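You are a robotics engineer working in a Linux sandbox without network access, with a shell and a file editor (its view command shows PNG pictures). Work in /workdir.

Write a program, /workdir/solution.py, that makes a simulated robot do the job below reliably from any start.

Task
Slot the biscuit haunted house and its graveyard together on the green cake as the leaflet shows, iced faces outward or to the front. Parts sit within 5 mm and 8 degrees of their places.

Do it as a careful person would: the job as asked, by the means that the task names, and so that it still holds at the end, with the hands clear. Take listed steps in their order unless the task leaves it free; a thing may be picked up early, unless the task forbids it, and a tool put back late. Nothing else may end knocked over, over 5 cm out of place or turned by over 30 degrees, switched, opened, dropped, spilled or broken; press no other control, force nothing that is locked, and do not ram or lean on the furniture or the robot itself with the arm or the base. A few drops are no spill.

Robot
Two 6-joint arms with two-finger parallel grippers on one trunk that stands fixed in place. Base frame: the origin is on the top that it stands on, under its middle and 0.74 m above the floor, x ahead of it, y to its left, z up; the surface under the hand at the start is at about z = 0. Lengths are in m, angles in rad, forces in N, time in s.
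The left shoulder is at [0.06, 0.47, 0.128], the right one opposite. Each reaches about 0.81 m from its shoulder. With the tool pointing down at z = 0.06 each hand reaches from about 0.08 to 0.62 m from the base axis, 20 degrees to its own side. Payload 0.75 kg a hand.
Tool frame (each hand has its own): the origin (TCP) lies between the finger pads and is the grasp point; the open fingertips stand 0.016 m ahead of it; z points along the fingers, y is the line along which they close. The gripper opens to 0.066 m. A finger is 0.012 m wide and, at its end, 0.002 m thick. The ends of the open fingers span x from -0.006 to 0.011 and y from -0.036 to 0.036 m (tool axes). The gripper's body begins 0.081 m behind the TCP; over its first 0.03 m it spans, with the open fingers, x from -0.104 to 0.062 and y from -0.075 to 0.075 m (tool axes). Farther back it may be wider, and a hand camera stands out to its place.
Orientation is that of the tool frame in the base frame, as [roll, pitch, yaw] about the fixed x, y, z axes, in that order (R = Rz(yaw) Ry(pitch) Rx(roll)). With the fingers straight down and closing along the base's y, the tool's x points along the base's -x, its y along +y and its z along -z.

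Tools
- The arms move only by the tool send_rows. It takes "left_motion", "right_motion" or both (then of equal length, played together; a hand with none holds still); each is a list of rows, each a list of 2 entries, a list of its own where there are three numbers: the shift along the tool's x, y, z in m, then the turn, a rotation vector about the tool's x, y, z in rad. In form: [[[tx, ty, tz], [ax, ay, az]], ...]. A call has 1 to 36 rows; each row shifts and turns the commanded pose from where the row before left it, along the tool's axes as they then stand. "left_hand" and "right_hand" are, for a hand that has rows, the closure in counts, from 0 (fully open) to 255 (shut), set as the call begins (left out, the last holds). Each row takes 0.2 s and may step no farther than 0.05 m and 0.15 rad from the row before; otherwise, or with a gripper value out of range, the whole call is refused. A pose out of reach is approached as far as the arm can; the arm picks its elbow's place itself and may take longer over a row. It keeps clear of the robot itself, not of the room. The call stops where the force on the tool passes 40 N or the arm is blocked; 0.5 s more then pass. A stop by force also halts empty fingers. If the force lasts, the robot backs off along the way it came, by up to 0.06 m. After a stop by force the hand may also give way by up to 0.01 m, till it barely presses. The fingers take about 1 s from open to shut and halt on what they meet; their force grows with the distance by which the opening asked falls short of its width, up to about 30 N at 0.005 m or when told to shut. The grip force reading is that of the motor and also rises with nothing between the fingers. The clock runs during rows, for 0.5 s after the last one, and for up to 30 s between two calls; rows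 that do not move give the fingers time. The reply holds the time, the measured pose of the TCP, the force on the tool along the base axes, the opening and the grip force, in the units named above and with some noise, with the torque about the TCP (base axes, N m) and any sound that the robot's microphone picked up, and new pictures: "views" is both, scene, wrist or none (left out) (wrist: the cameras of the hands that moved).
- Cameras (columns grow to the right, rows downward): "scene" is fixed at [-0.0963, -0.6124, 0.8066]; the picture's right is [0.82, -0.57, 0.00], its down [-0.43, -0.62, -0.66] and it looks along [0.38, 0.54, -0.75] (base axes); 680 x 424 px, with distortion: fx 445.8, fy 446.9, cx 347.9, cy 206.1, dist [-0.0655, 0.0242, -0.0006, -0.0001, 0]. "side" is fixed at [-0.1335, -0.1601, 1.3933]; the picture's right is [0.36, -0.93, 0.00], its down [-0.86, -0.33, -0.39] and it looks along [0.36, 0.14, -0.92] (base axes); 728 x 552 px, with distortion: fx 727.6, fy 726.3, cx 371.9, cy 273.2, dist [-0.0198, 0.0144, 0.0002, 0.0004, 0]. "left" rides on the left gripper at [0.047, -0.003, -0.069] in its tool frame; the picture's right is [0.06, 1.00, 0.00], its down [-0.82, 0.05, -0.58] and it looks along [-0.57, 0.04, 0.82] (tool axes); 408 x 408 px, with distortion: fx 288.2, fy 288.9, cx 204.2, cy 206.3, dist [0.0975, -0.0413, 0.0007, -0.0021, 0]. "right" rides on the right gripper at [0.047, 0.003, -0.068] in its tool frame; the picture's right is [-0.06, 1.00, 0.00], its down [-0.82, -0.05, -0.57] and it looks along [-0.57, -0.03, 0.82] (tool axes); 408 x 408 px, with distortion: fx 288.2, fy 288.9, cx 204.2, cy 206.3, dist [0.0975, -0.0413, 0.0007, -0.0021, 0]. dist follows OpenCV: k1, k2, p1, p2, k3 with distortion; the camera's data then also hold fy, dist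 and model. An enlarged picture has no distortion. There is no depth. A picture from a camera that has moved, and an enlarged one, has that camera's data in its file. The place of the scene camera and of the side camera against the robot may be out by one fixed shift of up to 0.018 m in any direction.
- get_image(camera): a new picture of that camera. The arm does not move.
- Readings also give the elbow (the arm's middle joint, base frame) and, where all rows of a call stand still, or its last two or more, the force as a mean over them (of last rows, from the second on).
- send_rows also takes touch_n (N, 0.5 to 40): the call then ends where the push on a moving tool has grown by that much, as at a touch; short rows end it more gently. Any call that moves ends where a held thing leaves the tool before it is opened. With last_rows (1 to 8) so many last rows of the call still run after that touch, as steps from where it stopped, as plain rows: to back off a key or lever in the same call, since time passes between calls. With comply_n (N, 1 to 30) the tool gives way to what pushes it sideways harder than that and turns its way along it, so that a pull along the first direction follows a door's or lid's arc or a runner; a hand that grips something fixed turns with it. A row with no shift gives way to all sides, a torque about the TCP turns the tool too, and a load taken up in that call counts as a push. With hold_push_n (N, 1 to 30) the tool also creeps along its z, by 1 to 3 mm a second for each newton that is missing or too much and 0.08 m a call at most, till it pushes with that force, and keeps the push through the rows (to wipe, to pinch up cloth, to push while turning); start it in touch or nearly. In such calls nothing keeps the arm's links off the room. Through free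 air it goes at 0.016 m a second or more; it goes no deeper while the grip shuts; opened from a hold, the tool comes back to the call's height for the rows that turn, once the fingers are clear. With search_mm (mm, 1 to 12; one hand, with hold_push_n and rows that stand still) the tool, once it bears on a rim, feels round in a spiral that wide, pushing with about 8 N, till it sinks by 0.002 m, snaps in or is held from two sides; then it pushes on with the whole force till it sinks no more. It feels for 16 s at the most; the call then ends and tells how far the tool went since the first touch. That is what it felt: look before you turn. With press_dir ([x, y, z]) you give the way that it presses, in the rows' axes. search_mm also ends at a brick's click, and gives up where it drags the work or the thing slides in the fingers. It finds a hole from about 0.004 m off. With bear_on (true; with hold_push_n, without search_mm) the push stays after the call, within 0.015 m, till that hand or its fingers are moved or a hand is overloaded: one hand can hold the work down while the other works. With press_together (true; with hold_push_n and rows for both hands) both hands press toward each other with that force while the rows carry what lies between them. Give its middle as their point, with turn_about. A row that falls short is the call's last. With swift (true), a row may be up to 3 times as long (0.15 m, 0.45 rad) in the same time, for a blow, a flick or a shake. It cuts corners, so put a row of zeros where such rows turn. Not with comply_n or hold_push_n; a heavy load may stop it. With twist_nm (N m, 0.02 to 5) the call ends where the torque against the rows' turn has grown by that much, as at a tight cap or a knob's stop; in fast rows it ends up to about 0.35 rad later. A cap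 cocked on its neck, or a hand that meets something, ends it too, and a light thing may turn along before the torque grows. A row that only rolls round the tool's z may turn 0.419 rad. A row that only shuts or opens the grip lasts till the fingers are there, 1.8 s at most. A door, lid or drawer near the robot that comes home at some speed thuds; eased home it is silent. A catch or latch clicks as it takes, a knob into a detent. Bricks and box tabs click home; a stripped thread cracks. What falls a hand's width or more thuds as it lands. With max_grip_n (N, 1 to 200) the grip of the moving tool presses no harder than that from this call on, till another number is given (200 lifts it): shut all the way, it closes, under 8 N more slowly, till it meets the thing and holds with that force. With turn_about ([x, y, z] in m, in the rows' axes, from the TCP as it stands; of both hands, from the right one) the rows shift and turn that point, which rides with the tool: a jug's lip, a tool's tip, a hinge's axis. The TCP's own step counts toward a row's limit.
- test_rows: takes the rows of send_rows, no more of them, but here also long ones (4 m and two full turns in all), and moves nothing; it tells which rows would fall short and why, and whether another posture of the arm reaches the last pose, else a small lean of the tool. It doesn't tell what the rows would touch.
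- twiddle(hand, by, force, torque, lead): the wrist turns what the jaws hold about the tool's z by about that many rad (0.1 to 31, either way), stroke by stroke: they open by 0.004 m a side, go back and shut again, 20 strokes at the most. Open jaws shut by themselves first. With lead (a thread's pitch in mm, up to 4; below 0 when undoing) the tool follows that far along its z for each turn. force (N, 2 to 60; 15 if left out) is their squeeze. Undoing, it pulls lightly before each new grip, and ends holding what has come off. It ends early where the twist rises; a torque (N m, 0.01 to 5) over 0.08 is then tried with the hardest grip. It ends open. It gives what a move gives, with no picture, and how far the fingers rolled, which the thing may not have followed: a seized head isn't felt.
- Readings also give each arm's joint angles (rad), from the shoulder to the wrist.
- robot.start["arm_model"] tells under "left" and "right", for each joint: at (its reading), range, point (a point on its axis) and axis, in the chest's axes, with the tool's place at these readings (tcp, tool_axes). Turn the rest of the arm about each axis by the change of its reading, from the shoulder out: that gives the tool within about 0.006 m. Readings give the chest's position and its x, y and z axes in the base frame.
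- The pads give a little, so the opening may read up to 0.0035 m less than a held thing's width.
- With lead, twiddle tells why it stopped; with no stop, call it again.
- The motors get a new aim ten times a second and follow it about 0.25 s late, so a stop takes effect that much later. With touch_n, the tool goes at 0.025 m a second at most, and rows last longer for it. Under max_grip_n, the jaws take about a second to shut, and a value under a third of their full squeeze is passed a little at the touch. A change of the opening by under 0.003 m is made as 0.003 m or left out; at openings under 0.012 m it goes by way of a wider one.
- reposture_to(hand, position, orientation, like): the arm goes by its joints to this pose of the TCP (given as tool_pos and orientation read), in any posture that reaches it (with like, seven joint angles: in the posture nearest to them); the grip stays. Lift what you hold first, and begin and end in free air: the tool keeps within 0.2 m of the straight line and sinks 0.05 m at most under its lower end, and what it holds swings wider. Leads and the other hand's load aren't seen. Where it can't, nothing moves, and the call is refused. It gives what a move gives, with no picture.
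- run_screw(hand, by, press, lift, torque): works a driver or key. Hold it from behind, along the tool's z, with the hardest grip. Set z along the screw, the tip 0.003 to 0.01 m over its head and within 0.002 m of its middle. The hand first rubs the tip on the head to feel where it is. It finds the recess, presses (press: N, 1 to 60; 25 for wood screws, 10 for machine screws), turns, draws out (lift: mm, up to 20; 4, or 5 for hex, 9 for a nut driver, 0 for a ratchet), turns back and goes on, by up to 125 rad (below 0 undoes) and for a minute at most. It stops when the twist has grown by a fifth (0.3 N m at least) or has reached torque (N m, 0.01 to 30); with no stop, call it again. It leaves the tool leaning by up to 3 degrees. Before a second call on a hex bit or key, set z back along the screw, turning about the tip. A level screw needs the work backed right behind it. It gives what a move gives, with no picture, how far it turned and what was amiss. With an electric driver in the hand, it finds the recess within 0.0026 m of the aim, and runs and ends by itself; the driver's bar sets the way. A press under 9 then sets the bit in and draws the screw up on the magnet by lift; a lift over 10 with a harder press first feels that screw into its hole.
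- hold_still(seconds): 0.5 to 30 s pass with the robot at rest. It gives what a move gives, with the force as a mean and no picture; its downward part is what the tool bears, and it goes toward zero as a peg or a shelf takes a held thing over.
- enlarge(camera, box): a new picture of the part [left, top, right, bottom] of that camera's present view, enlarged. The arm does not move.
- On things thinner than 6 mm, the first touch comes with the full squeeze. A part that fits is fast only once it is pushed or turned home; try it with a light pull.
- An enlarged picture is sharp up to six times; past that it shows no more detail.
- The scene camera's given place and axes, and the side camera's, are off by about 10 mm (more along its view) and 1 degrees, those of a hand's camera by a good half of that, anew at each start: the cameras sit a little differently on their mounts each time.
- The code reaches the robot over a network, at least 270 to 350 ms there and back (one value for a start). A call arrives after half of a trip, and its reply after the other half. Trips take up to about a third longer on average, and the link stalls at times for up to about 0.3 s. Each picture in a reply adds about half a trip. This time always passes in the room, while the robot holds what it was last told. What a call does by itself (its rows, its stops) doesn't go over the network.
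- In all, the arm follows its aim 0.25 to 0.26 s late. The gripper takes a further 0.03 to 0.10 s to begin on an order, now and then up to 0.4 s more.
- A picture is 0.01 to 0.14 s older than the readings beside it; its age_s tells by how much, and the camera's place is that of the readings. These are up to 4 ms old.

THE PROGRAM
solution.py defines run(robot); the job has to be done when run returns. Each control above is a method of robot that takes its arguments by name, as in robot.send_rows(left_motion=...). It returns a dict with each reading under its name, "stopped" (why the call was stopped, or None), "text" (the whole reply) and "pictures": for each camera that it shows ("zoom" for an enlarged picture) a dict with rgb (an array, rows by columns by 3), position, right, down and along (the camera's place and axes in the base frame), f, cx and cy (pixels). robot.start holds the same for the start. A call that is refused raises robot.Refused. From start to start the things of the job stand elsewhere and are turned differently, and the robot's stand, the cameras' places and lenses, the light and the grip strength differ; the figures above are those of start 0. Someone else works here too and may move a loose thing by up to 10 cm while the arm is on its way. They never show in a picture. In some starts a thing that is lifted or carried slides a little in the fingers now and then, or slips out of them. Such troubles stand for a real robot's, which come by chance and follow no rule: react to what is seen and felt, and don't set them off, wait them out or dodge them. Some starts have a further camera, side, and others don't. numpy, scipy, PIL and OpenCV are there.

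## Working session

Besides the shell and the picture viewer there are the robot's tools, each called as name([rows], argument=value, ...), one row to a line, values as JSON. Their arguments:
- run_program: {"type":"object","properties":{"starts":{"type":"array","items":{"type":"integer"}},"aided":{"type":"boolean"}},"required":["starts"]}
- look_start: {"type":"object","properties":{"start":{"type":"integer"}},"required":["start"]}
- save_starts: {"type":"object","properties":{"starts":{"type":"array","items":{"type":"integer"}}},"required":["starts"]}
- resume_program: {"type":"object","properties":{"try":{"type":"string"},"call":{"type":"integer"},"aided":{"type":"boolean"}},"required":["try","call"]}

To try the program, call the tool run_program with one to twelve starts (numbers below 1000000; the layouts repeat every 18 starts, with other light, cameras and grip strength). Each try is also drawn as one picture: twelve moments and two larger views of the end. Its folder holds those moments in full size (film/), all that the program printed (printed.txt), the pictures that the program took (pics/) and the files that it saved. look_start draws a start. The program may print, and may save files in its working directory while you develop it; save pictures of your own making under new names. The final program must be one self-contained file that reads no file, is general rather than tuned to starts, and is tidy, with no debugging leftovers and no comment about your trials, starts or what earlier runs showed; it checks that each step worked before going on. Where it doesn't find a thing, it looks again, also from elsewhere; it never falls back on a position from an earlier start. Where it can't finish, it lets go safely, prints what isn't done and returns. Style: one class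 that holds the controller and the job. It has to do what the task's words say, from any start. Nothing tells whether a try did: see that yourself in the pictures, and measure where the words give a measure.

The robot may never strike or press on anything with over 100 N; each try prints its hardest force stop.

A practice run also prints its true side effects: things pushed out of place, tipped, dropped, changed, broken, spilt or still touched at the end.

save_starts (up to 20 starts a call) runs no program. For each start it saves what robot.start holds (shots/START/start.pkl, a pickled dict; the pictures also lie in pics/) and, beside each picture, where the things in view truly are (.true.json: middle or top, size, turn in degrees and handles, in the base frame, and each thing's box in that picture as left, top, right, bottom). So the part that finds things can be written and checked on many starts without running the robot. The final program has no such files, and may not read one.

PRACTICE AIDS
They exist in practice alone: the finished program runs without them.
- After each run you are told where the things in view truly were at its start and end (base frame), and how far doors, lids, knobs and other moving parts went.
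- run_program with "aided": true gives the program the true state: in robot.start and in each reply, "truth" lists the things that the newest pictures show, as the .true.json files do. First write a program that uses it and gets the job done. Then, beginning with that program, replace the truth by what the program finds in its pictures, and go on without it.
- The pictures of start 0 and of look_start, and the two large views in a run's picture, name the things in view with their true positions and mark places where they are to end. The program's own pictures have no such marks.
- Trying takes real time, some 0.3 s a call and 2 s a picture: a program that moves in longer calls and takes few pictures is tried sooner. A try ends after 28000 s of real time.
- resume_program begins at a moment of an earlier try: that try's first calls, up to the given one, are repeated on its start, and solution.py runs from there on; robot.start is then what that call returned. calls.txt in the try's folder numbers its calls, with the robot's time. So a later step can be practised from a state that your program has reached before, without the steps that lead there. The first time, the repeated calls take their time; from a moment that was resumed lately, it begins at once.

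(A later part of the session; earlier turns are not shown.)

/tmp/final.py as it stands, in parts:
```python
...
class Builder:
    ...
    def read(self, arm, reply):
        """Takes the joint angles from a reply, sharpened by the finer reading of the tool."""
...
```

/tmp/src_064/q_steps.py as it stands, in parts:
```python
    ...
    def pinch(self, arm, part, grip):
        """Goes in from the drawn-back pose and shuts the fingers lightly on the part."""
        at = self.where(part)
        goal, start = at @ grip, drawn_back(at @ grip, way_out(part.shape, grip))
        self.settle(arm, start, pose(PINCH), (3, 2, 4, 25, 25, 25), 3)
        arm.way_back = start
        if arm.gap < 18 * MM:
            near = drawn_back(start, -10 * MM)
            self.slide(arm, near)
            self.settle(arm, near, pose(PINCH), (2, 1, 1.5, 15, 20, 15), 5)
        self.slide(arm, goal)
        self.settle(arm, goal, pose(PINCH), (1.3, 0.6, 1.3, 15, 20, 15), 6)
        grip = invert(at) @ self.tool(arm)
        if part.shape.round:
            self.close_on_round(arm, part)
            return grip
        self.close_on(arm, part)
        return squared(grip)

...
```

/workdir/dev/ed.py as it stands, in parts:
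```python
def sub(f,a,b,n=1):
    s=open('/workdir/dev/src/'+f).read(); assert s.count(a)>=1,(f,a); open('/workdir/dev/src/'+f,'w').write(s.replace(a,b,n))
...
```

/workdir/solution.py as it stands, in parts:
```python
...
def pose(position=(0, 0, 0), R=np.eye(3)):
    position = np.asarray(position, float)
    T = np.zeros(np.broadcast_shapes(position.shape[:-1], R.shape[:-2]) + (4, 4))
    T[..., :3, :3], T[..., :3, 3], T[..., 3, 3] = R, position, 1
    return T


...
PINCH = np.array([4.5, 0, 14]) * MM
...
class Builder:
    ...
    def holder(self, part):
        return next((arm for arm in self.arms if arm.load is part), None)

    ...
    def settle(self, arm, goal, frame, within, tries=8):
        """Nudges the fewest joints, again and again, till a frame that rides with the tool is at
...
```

```bash
cd /workdir/dev; PYTHONPATH=. python - <<'E'
from ed import *
sub('q_steps.py' if __import__('os').path.exists('q_steps.py') else 'src/q_steps.py',
"        self.settle(arm, goal, pose(PINCH), (1.3, 0.6, 1.3, 15, 20, 15), 6)\n",
"        across = 0.4 if self.holder(part) else 0.6\n        self.settle(arm, goal, pose(PINCH), (1.3, across, 1.3, 15, 20, 15), 6)\n") if False else None
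E
cat ed.py; sed -n 1,520p /workdir/solution.py
```

```text
def sub(f,a,b,n=1):
    s=open('/workdir/dev/src/'+f).read(); assert s.count(a)>=1,(f,a); open('/workdir/dev/src/'+f,'w').write(s.replace(a,b,n))
def between(f,a,b,new):
    s=open('/workdir/dev/src/'+f).read(); i=s.index(a); j=s.index(b,i) if b else len(s); open('/workdir/dev/src/'+f,'w').write(s[:i]+new+s[j:])
def append(f,t): open('/workdir/dev/src/'+f,'a').write(t)
"""Builds the biscuit haunted house and its graveyard on the green cake.

The hands' cameras and joints are calibrated on the cake. Each part is then found by its edges,
pinched lightly, handed to the other arm if need be, and lowered into its place while the free
hand's camera watches.
"""
import math
import re
from types import SimpleNamespace as Record

import cv2
import numpy as np
from scipy.optimize import linear_sum_assignment
from scipy.sparse.csgraph import dijkstra
from scipy.spatial.transform import Rotation

MM = 0.001
DEG = math.pi / 180


# ---------------------------------------------------------------- rigid motions
# A pose is a 4 x 4 matrix. Most functions here also take stacks of poses or angles.

X, Y, Z = np.eye(3)
HERE = np.eye(4)


def length(v):
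    return np.linalg.norm(v, axis=-1)


def unit(v):
    return v / (length(v)[..., None] + 1e-12)


def about(axis, angle):
    x, y, z = axis
    K = np.array([[0, -z, y], [z, 0, -x], [-y, x, 0]])
    angle = np.asarray(angle)[..., None, None]
    return np.eye(3) + np.sin(angle) * K + (1 - np.cos(angle)) * (K @ K)


def turn(vector):
    return cv2.Rodrigues(np.asarray(vector, float))[0]


def turn_vector(R):
    s = 0.5 * np.array([R[2, 1] - R[1, 2], R[0, 2] - R[2, 0], R[1, 0] - R[0, 1]])
    sine, cosine = np.linalg.norm(s), 0.5 * (np.trace(R) - 1)
    if cosine < -0.99:
        return Rotation.from_matrix(R).as_rotvec()
    return s * np.arctan2(sine, cosine) / sine if sine > 1e-12 else s


def pose(position=(0, 0, 0), R=np.eye(3)):
    position = np.asarray(position, float)
    T = np.zeros(np.broadcast_shapes(position.shape[:-1], R.shape[:-2]) + (4, 4))
    T[..., :3, :3], T[..., :3, 3], T[..., 3, 3] = R, position, 1
    return T


def spin(axis, angle):
    return pose(R=about(axis, angle))


def flat_pose(x, y, z, yaw):
    return pose((x, y, z), about(Z, yaw))


def yaw_of(T):
    return np.arctan2(T[..., 1, 0], T[..., 0, 0])


def invert(T):
    R = T[..., :3, :3].swapaxes(-1, -2)
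    return pose(-(R @ T[..., :3, 3:])[..., 0], R)


def apply(T, points):
    points = np.asarray(points, float)
    origin = T[..., None, :3, 3] if T.ndim > 2 and points.ndim > 1 else T[..., :3, 3]
    return points @ T[..., :3, :3].swapaxes(-1, -2) + origin


def twist(x):
    """The pose that shifts by x[:3] and turns by the rotation vector x[3:]."""
    return pose(x[:3], turn(x[3:6]))


def untwist(T):
    return np.r_[T[:3, 3], turn_vector(T[:3, :3])]


def carried(T):
    """Takes a small shift and turn from the frame T to the frame in which T is given."""
    R = T[:3, :3]
    return np.block([[R, np.cross(np.eye(3), T[:3, 3]) @ R], [np.zeros((3, 3)), R]])


def shifted(T, by):
    return pose(by) @ T


def turned_at(point, motion):
    """The same turn, made about another point."""
    return pose(point) @ motion @ pose(-np.asarray(point))


def blend(A, B, t):
    R = A[:3, :3] @ turn(t * turn_vector(A[:3, :3].T @ B[:3, :3]))
    return pose(A[:3, 3] + t * (B[:3, 3] - A[:3, 3]), R)


def apart(A, B, point=(0, 0, 0)):
    """Distance (at a point that rides with them) and angle between two poses."""
    return length(apply(A, point) - apply(B, point)), length(turn_vector(A[:3, :3].T @ B[:3, :3]))


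def short_of(value, wanted, scale):
    """A cost that is nil from the wanted value up, and one at a scale's length below it."""
    return (np.maximum(wanted - value, 0) / scale) ** 2


# ---------------------------------------------------------------- the arm

UPPER_ARM = np.array([0.05955, 0.0, 0.3])
KINK = math.atan2(UPPER_ARM[0], UPPER_ARM[2])
FOREARM, HAND = 0.3, 0.1998
JOINT_LOW = np.array([-2.2, -1.4, 0.45, -2.6, 0.2, -3.05])
JOINT_HIGH = np.array([2.2, 1.22, 3.10, 2.6, 2.199, 3.05])
JOINT_SETS = np.array([[(k >> bit) & 1 for bit in range(6)] for k in range(1, 64)], float)
JOINT_TRAVEL = np.array([0.45, 0.4, 0.3, 0.15, 0.15, 0.08])
NUDGE_NOISE = 1e-3 * np.array([0.4, 1.5, 1.0, 0.5, 0.5, 0.5])
LIFT_LAG = 1e-3 * np.array([0, 4.0, 4.5, 0, 0, 0])
ARM_SPREAD = np.array([0.02, 0.02, 0.02, 0.06, 0.06, 0.06] + [0.005] * 6 + [0.002] * 3 + [0.005] * 2)
VIEW_SPREAD = np.array([0.2 * MM] * 3 + [0.0006] * 3)


def frames(q):
    """The poses of the upper arm, the forearm and the tool, seen from the shoulder."""
    upper = about(Z, q[..., 0]) @ about(Y, q[..., 1])
    fore = upper @ about(Y, q[..., 2])
    hand = fore @ about(Z, q[..., 3]) @ about(Y, q[..., 4]) @ about(Z, q[..., 5])
    elbow = upper @ UPPER_ARM
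    return (pose(R=upper @ about(Y, KINK)), pose(elbow, fore),
            pose(elbow + FOREARM * fore[..., 2] + HAND * hand[..., 2], hand))


def chain(q):
    """The tool's pose, a point on each joint's axis, and the axes."""
    _, fore, T = frames(q)
    elbow, wrist, level = fore[:3, 3], apply(fore, FOREARM * Z), fore[:3, 1]
    axes = np.array([Z, level, level, fore[:3, 2], fore[:3, :3] @ about(Z, q[3])[:, 1], T[:3, 2]])
    return T, np.array([np.zeros(3), np.zeros(3), elbow, wrist, wrist, wrist]), axes


def joints_for(T):
    """Joint angles (elbow up) for a tool pose seen from the shoulder; stretched if too far."""
    x, y, z = np.moveaxis(T[..., :3, 3] - HAND * T[..., :3, 2], -1, 0)
    upper = length(UPPER_ARM)
    c = np.clip((x * x + y * y + z * z - upper ** 2 - FOREARM ** 2) / (2 * upper * FOREARM), -1, 1)
    waist, bend = np.arctan2(y, x), np.arccos(c)
    lean = np.arctan2(np.hypot(x, y), z) - np.arctan2(FOREARM * np.sin(bend), upper + FOREARM * c)
    R = about(Y, -lean - bend) @ about(Z, -waist) @ T[..., :3, :3]
    return np.stack([waist, lean - KINK, bend + KINK, np.arctan2(R[..., 1, 2], R[..., 0, 2]),
                     np.arccos(np.clip(R[..., 2, 2], -1, 1)), np.arctan2(R[..., 2, 1], -R[..., 2, 0])], -1)


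def jacobian(q, point=(0, 0, 0)):
    """How a point that rides with the tool moves, and how the tool turns, with each joint."""
    T, points, axes = chain(q)
    return np.vstack([np.cross(axes, apply(T, point) - points).T, axes.T])


def spare_travel(q):
    """How far the joint that is nearest to its limit can still go."""
    return np.minimum(q - JOINT_LOW, JOINT_HIGH - q).min(axis=-1)


def rows_through(joints):
    """The rows of tool motion that lead from the first of some joint angles through the others."""
    poses = frames(np.array(joints))[2]
    return [untwist(step).round(7).reshape(2, 3).tolist() for step in invert(poses[:-1]) @ poses[1:]]


def eased(count):
    """Shares of a way, in steps that begin and end gently."""
    t = np.arange(1, count + 1) / count
    return t - 0.8 * np.sin(2 * math.pi * t) / (2 * math.pi)


def give(q):
    """How far a joint's aim lies from its angle at rest (sag under the arm's weight), and by how
    much more when it just moves (friction), rad."""
    T, points, axes = chain(q)
    masses = ((0.8, 2, 0.65 * points[2]), (0.75, 3, 0.4 * points[2] + 0.6 * points[3]),
              (0.9, 6, points[3] + 0.1 * T[:3, 2] - 0.015 * T[:3, 0]))
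    torque = np.zeros(6)
    for mass, carried_by, centre in masses:
        lever, a = centre - points[:carried_by], axes[:carried_by]
        torque[:carried_by] += 9.81 * mass * (a[:, 1] * lever[:, 0] - a[:, 0] * lever[:, 1])
    sag = np.array([0.0, -2.0, -0.7, -7.0, -12.0, -20.0]) * torque
    friction = np.array([3.0, 4.5 + 1.7 * abs(torque[1]), 4.5, 3.0, 4.0, 3.0])
    return 1e-3 * sag, 1e-3 * friction


# ---------------------------------------------------------------- shapes
# A shape is an outline in its own x-y plane, given a thickness along its z. A solid is a pair of
# a shape and its pose. What moves is also stood in for by balls: rows of centre and radius.

def rectangle(x0, x1, y0, y1, radius=0.0):
    """An anticlockwise outline, with round corners if a radius is given."""
    if not radius:
        return np.array([(x0, y0), (x1, y0), (x1, y1), (x0, y1)], float)
    centres = rectangle(x0 + radius, x1 - radius, y0 + radius, y1 - radius)
    angles = (np.arange(4)[:, None] + 2 + np.linspace(0, 1, 6)) * math.pi / 2
    return (centres[:, None] + radius * np.stack([np.cos(angles), np.sin(angles)], -1)).reshape(-1, 2)


def circle(x, y, radius, corners=16):
    angles = np.arange(corners) * 2 * math.pi / corners
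    return np.c_[x + radius * np.cos(angles), y + radius * np.sin(angles)]


def mirrored(half):
    """The whole outline from its right half, which runs upward."""
    half = np.array(half, float)
    return np.vstack([half, half[half[:, 0] != 0][::-1] * (-1, 1)])


def along(outline, spacing):
    """Points spread along the sides of an outline, and the direction of each."""
    points, ways = [], []
    for a, b in zip(outline, np.roll(outline, -1, axis=0)):
        count = max(1, round(length(b - a) / spacing))
        points += [a + (b - a) * (k + 0.5) / count for k in range(count)]
        ways += [unit(b - a)] * count
    return np.array(points), np.array(ways)


def rim(outline, z, slopes, spacing=4.0, crease=1.0, contour=1.0):
    """Edge samples round an outline (mm) at the height z. Each row holds the point, the edge's
    direction, the normals of the two faces that meet there (slopes: degrees from z outward),
    and how plainly the edge shows as a crease between them and as a contour."""
    points, ways = along(outline, spacing)
    one = np.ones(len(points))
    outward = np.c_[ways[:, 1], -ways[:, 0], 0 * one]
    normals = [math.cos(a * DEG) * Z + math.sin(a * DEG) * outward for a in slopes]
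    return np.c_[points * MM, z * MM * one, ways, 0 * one, *normals, crease * one, contour * one]


def prism(outline, low, high, edges=None):
    """A shape from an outline and its reach along z, all in mm."""
    cell = max(0.5, np.ptp(outline, axis=0).max() / 400)
    corner = outline.min(axis=0) - 60
    size = np.ceil((outline.max(axis=0) + 60 - corner) / cell).astype(int)
    solid = np.zeros(size[::-1], np.uint8)
    cv2.fillPoly(solid, [np.round((outline - corner) / cell * 16).astype(np.int32)], 1, shift=4)
    outside = cv2.distanceTransform(1 - solid, cv2.DIST_L2, cv2.DIST_MASK_PRECISE)
    inside = cv2.distanceTransform(solid, cv2.DIST_L2, cv2.DIST_MASK_PRECISE)
    box = np.array([[*outline.min(axis=0), low], [*outline.max(axis=0), high]]) * MM
    return Record(outline=outline * MM, box=box, middle=box.mean(axis=0), edges=edges, round=False,
                  field=(outside - np.maximum(inside - 1, 0)) * cell * MM, corner=corner * MM, cell=cell * MM)


def block(x0, x1, y0, y1, z0, z1):
    return prism(rectangle(x0, x1, y0, y1), z0, z1)


def balls_of(shape, size, extra=0.0):
    """Balls of about this size (mm) that fill a block, each grown by the extra."""
    counts = np.maximum(np.round((shape.box[1] - shape.box[0]) / (size * MM)), 1).astype(int)
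    cell = (shape.box[1] - shape.box[0]) / counts
    centres = shape.box[0] + (np.indices(counts).reshape(3, -1).T + 0.5) * cell
    return np.c_[centres, np.full(len(centres), 0.36 * length(cell) + extra * MM)]


def moved_balls(T, balls):
    centres = apply(T, balls[:, :3])
    return np.concatenate([centres, np.broadcast_to(balls[:, 3:], centres.shape[:-1] + (1,))], -1)


def from_outline(shape, points):
    """Signed distance of points from the outline, in the shape's x-y plane or, if the shape is
    round, in the plane through its y axis."""
    rows, columns = shape.field.shape
    x = np.hypot(points[..., 0], points[..., 2]) if shape.round else points[..., 0]
    u, v = (x - shape.corner[0]) / shape.cell, (points[..., 1] - shape.corner[1]) / shape.cell
    column, row = np.clip(u, 0, columns - 1), np.clip(v, 0, rows - 1)
    near = shape.field[(row + 0.5).astype(int), (column + 0.5).astype(int)]
    return near + np.hypot(u - column, v - row) * shape.cell


def room_of(balls, solids, enough=0.04):
    """For each set in a stack of balls, its least distance from the solids, up to enough."""
    least = np.full(len(balls), enough)
    if not len(balls):
        return least
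    reach = balls[..., 3].max() + enough
    low, high = balls[..., :3].min(axis=(0, 1)), balls[..., :3].max(axis=(0, 1))
    flat = balls.reshape(-1, 4)
    for shape, T in solids:
        middle, half = apply(T, shape.middle), abs(T[:3, :3]) @ (shape.box[1] - shape.middle) + reach
        if np.any(middle - half > high) or np.any(middle + half < low):
            continue
        near = np.flatnonzero(abs(flat[:, 0] - middle[0]) < half[0])
        for k in (2, 1):
            near = near[abs(flat[near, k] - middle[k]) < half[k]]
        local = (flat[near, :3] - T[:3, 3]) @ T[:3, :3]
        side = from_outline(shape, local)
        deep = np.maximum(shape.box[0, 2] - local[:, 2], local[:, 2] - shape.box[1, 2])
        gap = np.where((side > 0) & (deep > 0), np.hypot(side, deep), np.maximum(side, deep))
        np.minimum.at(least, near // balls.shape[1], gap - flat[near, 3])
    return least


def hidden(solids, eye, points, grow=0.0):
    """Which points lie behind one of the solids, seen from the eye (or each from its own)."""
    result = np.zeros(len(points), bool)
    for shape, T in solids:
        start = (points - T[:3, 3]) @ T[:3, :3]
        ray = (eye - points) @ T[:3, :3] + 1e-12
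        a, b = (shape.box[0] - grow - start) / ray, (shape.box[1] + grow - start) / ray
        enter = np.maximum(np.minimum(a, b).max(axis=1), 0)
        leave = np.minimum(np.maximum(a, b).min(axis=1), 1)
        hit = np.flatnonzero((leave > enter) & ~result)
        if len(hit):
            t = enter[hit, None] + (leave - enter)[hit, None] * np.linspace(0, 1, 14)
            inside = from_outline(shape, start[hit, None] + t[..., None] * ray[hit, None])
            result[hit] = inside.min(axis=1) < grow
    return result


# ---------------------------------------------------------------- pictures

EDGE_NOISE, EDGE_SAMPLES = 0.6, 40
TABLE_X, TABLE_Y = (-0.1, 0.75), (-0.75, 0.75)


def make_view(picture):
    """A picture with its lens and the camera's pose, as they are given."""
    u, _, v = np.linalg.svd(np.array([picture["right"], picture["down"], picture["along"]]).T)
    return Record(rgb=np.asarray(picture["rgb"], np.float32), pose=pose(picture["position"], u @ v), vague=[],
                  focal=np.array([picture["f"], picture.get("fy", picture["f"])]),
                  centre=np.array([picture["cx"], picture["cy"]]) - 0.5,
                  dist=np.array(picture.get("dist", np.zeros(5)), float))


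def project(view, points):
    local = (points - view.pose[:3, 3]) @ view.pose[:3, :3]
    depth = np.maximum(local[..., 2], 1e-3)
    x, y = local[..., 0] / depth, local[..., 1] / depth
    if view.dist.any():
        k1, k2, p1, p2 = view.dist[:4]
        r2 = np.minimum(x * x + y * y, 1.5)
        radial = 1 + r2 * (k1 + k2 * r2)
        x, y = (x * radial + 2 * p1 * x * y + p2 * (r2 + 2 * x * x),
                y * radial + 2 * p2 * x * y + p1 * (r2 + 2 * y * y))
    return np.stack([x, y], -1) * view.focal + view.centre


def in_picture(view, pixels, border=3):
    return ((pixels > border) & (pixels < np.array(view.rgb.shape[1::-1]) - 1 - border)).all(axis=-1)


def sample(image, pixels, border=cv2.BORDER_REPLICATE):
    """The image's values at a two-dimensional array of pixel places."""
    return cv2.remap(image, pixels.astype(np.float32), None, cv2.INTER_LINEAR, borderMode=border)


def greenness(rgb):
    return (rgb[..., 1] - 0.25 * rgb[..., 0] - 0.75 * rgb[..., 2]) / (rgb.sum(axis=-1) / 3 + 30) \
        - 1.5 * np.maximum(rgb[..., 0] - rgb[..., 1], 0) / (rgb.sum(axis=-1) / 3 + 30)


def from_above(view, image, height, cell=4 * MM):
    """The image laid on the level plane at this height; rows run along x, columns along y."""
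    x, y = np.meshgrid(np.arange(*TABLE_X, cell), np.arange(*TABLE_Y, cell), indexing="ij")
    ground = np.stack([x, y, np.full_like(x, height)], -1)
    return sample(image, project(view, ground), cv2.BORDER_CONSTANT), ground


def match_slab(mask, ground, shape, yaws):
    """The level pose at which a slab's top best covers the mask, with a bare band round it."""
    cell = ground[1, 0, 0] - ground[0, 0, 0]
    half = int(np.linalg.norm(shape.outline, axis=1).max() / cell) + 8
    steps = np.arange(-half, half + 1) * cell
    around = np.stack([*np.meshgrid(steps, steps, indexing="ij"), np.zeros((len(steps),) * 2)], -1)
    best = (-np.inf, None)
    for yaw in yaws:
        edge = from_outline(shape, around @ about(Z, yaw))
        stencil = ((edge < 0) - 1.0 * ((edge > 4 * MM) & (edge < 20 * MM))) / (edge < 0).sum()
        score = cv2.filter2D(mask, -1, stencil.astype(np.float32), borderType=cv2.BORDER_CONSTANT)
        spot = np.unravel_index(score.argmax(), score.shape)
        if score[spot] > best[0]:
            best = (score[spot], flat_pose(*ground[spot], yaw))
    return best


def orange_spots(view):
    """Where lone orange patches of the pumpkin's size lie on the level of its middle, best first."""
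    red, green, blue = np.moveaxis(view.rgb, -1, 0)
    radius = np.hypot(*np.mgrid[-17:18, -17:18]) * 2
    disc, ring, score = radius < 14, (radius > 24) & (radius < 34), 0
    for most_blue, most_green in ((0.5, 0.76), (0.7, 0.87)):
        orange = (blue < most_blue * red - 10) & (green < most_green * red) & (green > 0.3 * red)
        mask, ground = from_above(view, np.float32(orange), 25 * MM, 2 * MM)
        score = np.maximum(score, cv2.filter2D(mask, -1, np.float32(disc / disc.sum() - 1.3 * ring / ring.sum())))
    count, labels = cv2.connectedComponents(np.uint8(score > 0.4))
    patches = sorted([labels == k for k in range(1, count)], key=lambda patch: -score[patch].max())
    return [np.average(ground[patch], axis=0, weights=score[patch] - 0.4) for patch in patches]


def crossing(views, points):
    """Where the lines of sight to these points come nearest, and how far they miss it."""
    eyes = np.array([view.pose[:3, 3] for view in views])
    across = np.eye(3) - np.einsum("ki,kj->kij", *[unit(points - eyes)] * 2)
    point = np.linalg.solve(across.sum(axis=0), np.einsum("kij,kj->i", across, eyes))
    return point, length(np.einsum("kij,kj->ki", across, point - eyes)).max()


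# ---------------------------------------------------------------- fitting edges

def round_contour(shape, eye):
    """The sides of a round shape's stalks and the contour of its body, which move with the eye."""
    side = unit(np.cross(Y, eye))
    stalks = [np.r_[sign * radius * side + y * Y, Y, 1] for sign in (-1, 1) for radius, y in shape.stalks]
    axes, ring = np.array([side, np.cross(unit((eye - shape.centre) / shape.radii), side)]), circle(0, 0, 1, 40)
    body = np.c_[shape.centre + ring @ axes * shape.radii, unit(ring[:, ::-1] * (-1, 1) @ axes * shape.radii)]
    return np.vstack([stalks, np.c_[body, np.full(len(body), 0.4)]])


def facing_edges(shape, eye):
    """Rows of point, direction and weight for the edges that face an eye in the shape's frame."""
    edges = shape.edges
    sight = unit(eye - edges[:, :3])
    one, other = (edges[:, 6:9] * sight).sum(axis=1), (edges[:, 9:12] * sight).sum(axis=1)
    weight = np.where(np.minimum(one, other) < 0, edges[:, 13], edges[:, 12])
    keep = (np.maximum(one, other) > 0.05) & (weight > 0) & (abs((edges[:, 3:6] * sight).sum(axis=1)) < 0.97)
    facing = np.c_[edges[:, :6], weight][keep]
    return np.vstack([facing, round_contour(shape, eye)]) if shape.round else facing


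def visible_edges(view, members, T, solids=()):
    """The edge samples of some solids that the camera should see, in the frame T: points,
    directions, weights. Other solids hide what is behind them, the view's vague ones with a margin."""
    eye, rows = view.pose[:3, 3], []
    for shape, U in members:
        edges = facing_edges(shape, apply(invert(U), eye))
        rows.append(np.c_[apply(U, edges[:, :3]), edges[:, 3:6] @ U[:3, :3].T, edges[:, 6]])
    edges = np.vstack(rows)
    edges = edges[in_picture(view, project(view, edges[:, :3]))]
    edges = edges[~hidden(solids, eye, edges[:, :3], -0.7 * MM)]
    edges = edges[~hidden(view.vague, eye, edges[:, :3], 1.5 * MM)]
    return apply(invert(T), edges[:, :3]), edges[:, 3:6] @ T[:3, :3], edges[:, 6]


def edge_normals(view, points, ways):
    """Where edge samples fall in the picture, and the normal of each there."""
    pixels = project(view, points)
    tangent = unit(project(view, points + 1e-4 * ways) - pixels)
    return pixels, np.c_[-tangent[:, 1], tangent[:, 0]]


def stressed(rgb):
    """Colours, with their hue counting for more than their brightness."""
    return 1.6 * rgb - rgb.mean(axis=-1, keepdims=True)


def tones(view):
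    """The picture on a scale where a step counts alike in light and in shade."""
    if not hasattr(view, "tones"):
        view.tones = stressed(np.log(view.rgb + 25)).astype(np.float32)
    return view.tones


def edge_maps(view, blur):
    """For each of eight directions, how clearly an edge with that normal passes each pixel."""
    image = cv2.GaussianBlur(tones(view), (0, 0), 0.9)
    gx, gy = [np.atleast_3d(cv2.Sobel(image, cv2.CV_32F, 1 - k, k, scale=1 / 8)) for k in (0, 1)]
    xx, xy, yy = (gx * gx).sum(axis=2), (gx * gy).sum(axis=2), (gy * gy).sum(axis=2)
    total = xx + yy + 1e-9
    maps = []
    for angle in np.arange(8) * math.pi / 8:
        c, s = math.cos(angle), math.sin(angle)
        share = (c * c * xx + 2 * c * s * xy + s * s * yy) / total
        maps.append(cv2.GaussianBlur((share * share) ** 2 * total / (total + 0.03 ** 2), (0, 0), blur))
    return np.array(maps)


def evidence(view, maps, placed, ways, weight, shifts):
    """How well some edge samples lie on a picture's edges when they are moved by each shift."""
    _, normal = edge_normals(view, placed, ways)
    bins = np.round(np.arctan2(normal[:, 1], normal[:, 0]) * 8 / math.pi).astype(int) % 8
    pixels = project(view, placed + shifts[:, None])
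    inside = in_picture(view, pixels, 0)
    pixels = (pixels * inside[..., None] + 0.5).astype(int)
    return (maps[bins, pixels[..., 1], pixels[..., 0]] * inside) @ weight


def search(sights, poses, shifts, blur):
    """The best of all poses, each moved by all shifts. A sight is a view and edge samples."""
    score = np.zeros((len(poses), len(shifts)))
    for view, edges in sights:
        maps, every = edge_maps(view, blur), max(1, len(edges[0]) // 100)
        points, ways, weight = [a[::every] for a in edges]
        for k, T in enumerate(poses if len(points) else ()):
            score[k] += evidence(view, maps, apply(T, points), ways @ T[:3, :3].T, weight * every, shifts)
    k, n = np.unravel_index(score.argmax(), score.shape)
    return shifted(poses[k], shifts[n])


def likeliest(views, shape, poses, shifts, solids):
    """Like search, for poses that show different edges: those that are missing count against one."""
    score = np.zeros((len(poses), len(shifts)))
    for view in views:
        maps = edge_maps(view, 0.9 * MM * view.focal[0] / length(view.pose[:3, 3] - poses[0, :3, 3])) - 0.1
        for k, T in enumerate(poses):
            score[k] += evidence(view, maps, *visible_edges(view, [(shape, T)], HERE, solids + [(shape, T)]), shifts)
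    k, n = np.unravel_index(score.argmax(), score.shape)
```

```bash
cd /workdir/dev; PYTHONPATH=. python - <<'E'
from ed import *
sub('q_steps.py',
"        self.settle(arm, goal, pose(PINCH), (1.3, 0.6, 1.3, 15, 20, 15), 6)\n",
"        across = 0.4 if self.holder(part) else 0.6\n        self.settle(arm, goal, pose(PINCH), (1.3, across, 1.3, 15, 20, 15), 6)\n")
E
python final.py; cp -r src /tmp/src_070; grep -n -i -E "trial|start [0-9]|run [0-9]|debug|earlier|truth|open\(|pickle|savez|imwrite|self\.note|self\.keep" /workdir/solution.py; python -m pyflakes /workdir/solution.py 2>&1 | head; python -c "import ast;ast.parse(open('/workdir/solution.py').read())"; grep -n "^class \|^def run" /workdir/solution.py; tail -25 /workdir/solution.py; cp /workdir/solution.py /tmp/final_070.py
```

```text
2014 lines; long: []
python3.13: No module named pyflakes
830:class Slipped(RuntimeError):
834:class Builder:
2013:def run(robot):
        for arm in self.arms * 3:
            try:
                self.recover()
                if arm.load:
                    self.set_down(arm)
                self.park(arm)
            except self.troubles as trouble:
                self.tell(f"clearing the {arm.name} hand: {trouble}")

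    def build(self):
        """Does the job in the leaflet's order and tells what is left undone."""
        try:
            self.prepare()
            for place in LEAFLET:
                if not self.fill(place):
                    break
        except self.troubles as trouble:
            print(f"cannot begin: {trouble}")
        self.free_hands()
        undone = [part.kind for part in self.parts if not part.place]
        print("Not in place: " + ", ".join(undone) if undone else "The house and its graveyard are built.")


def run(robot):
    Builder(robot).build()
```

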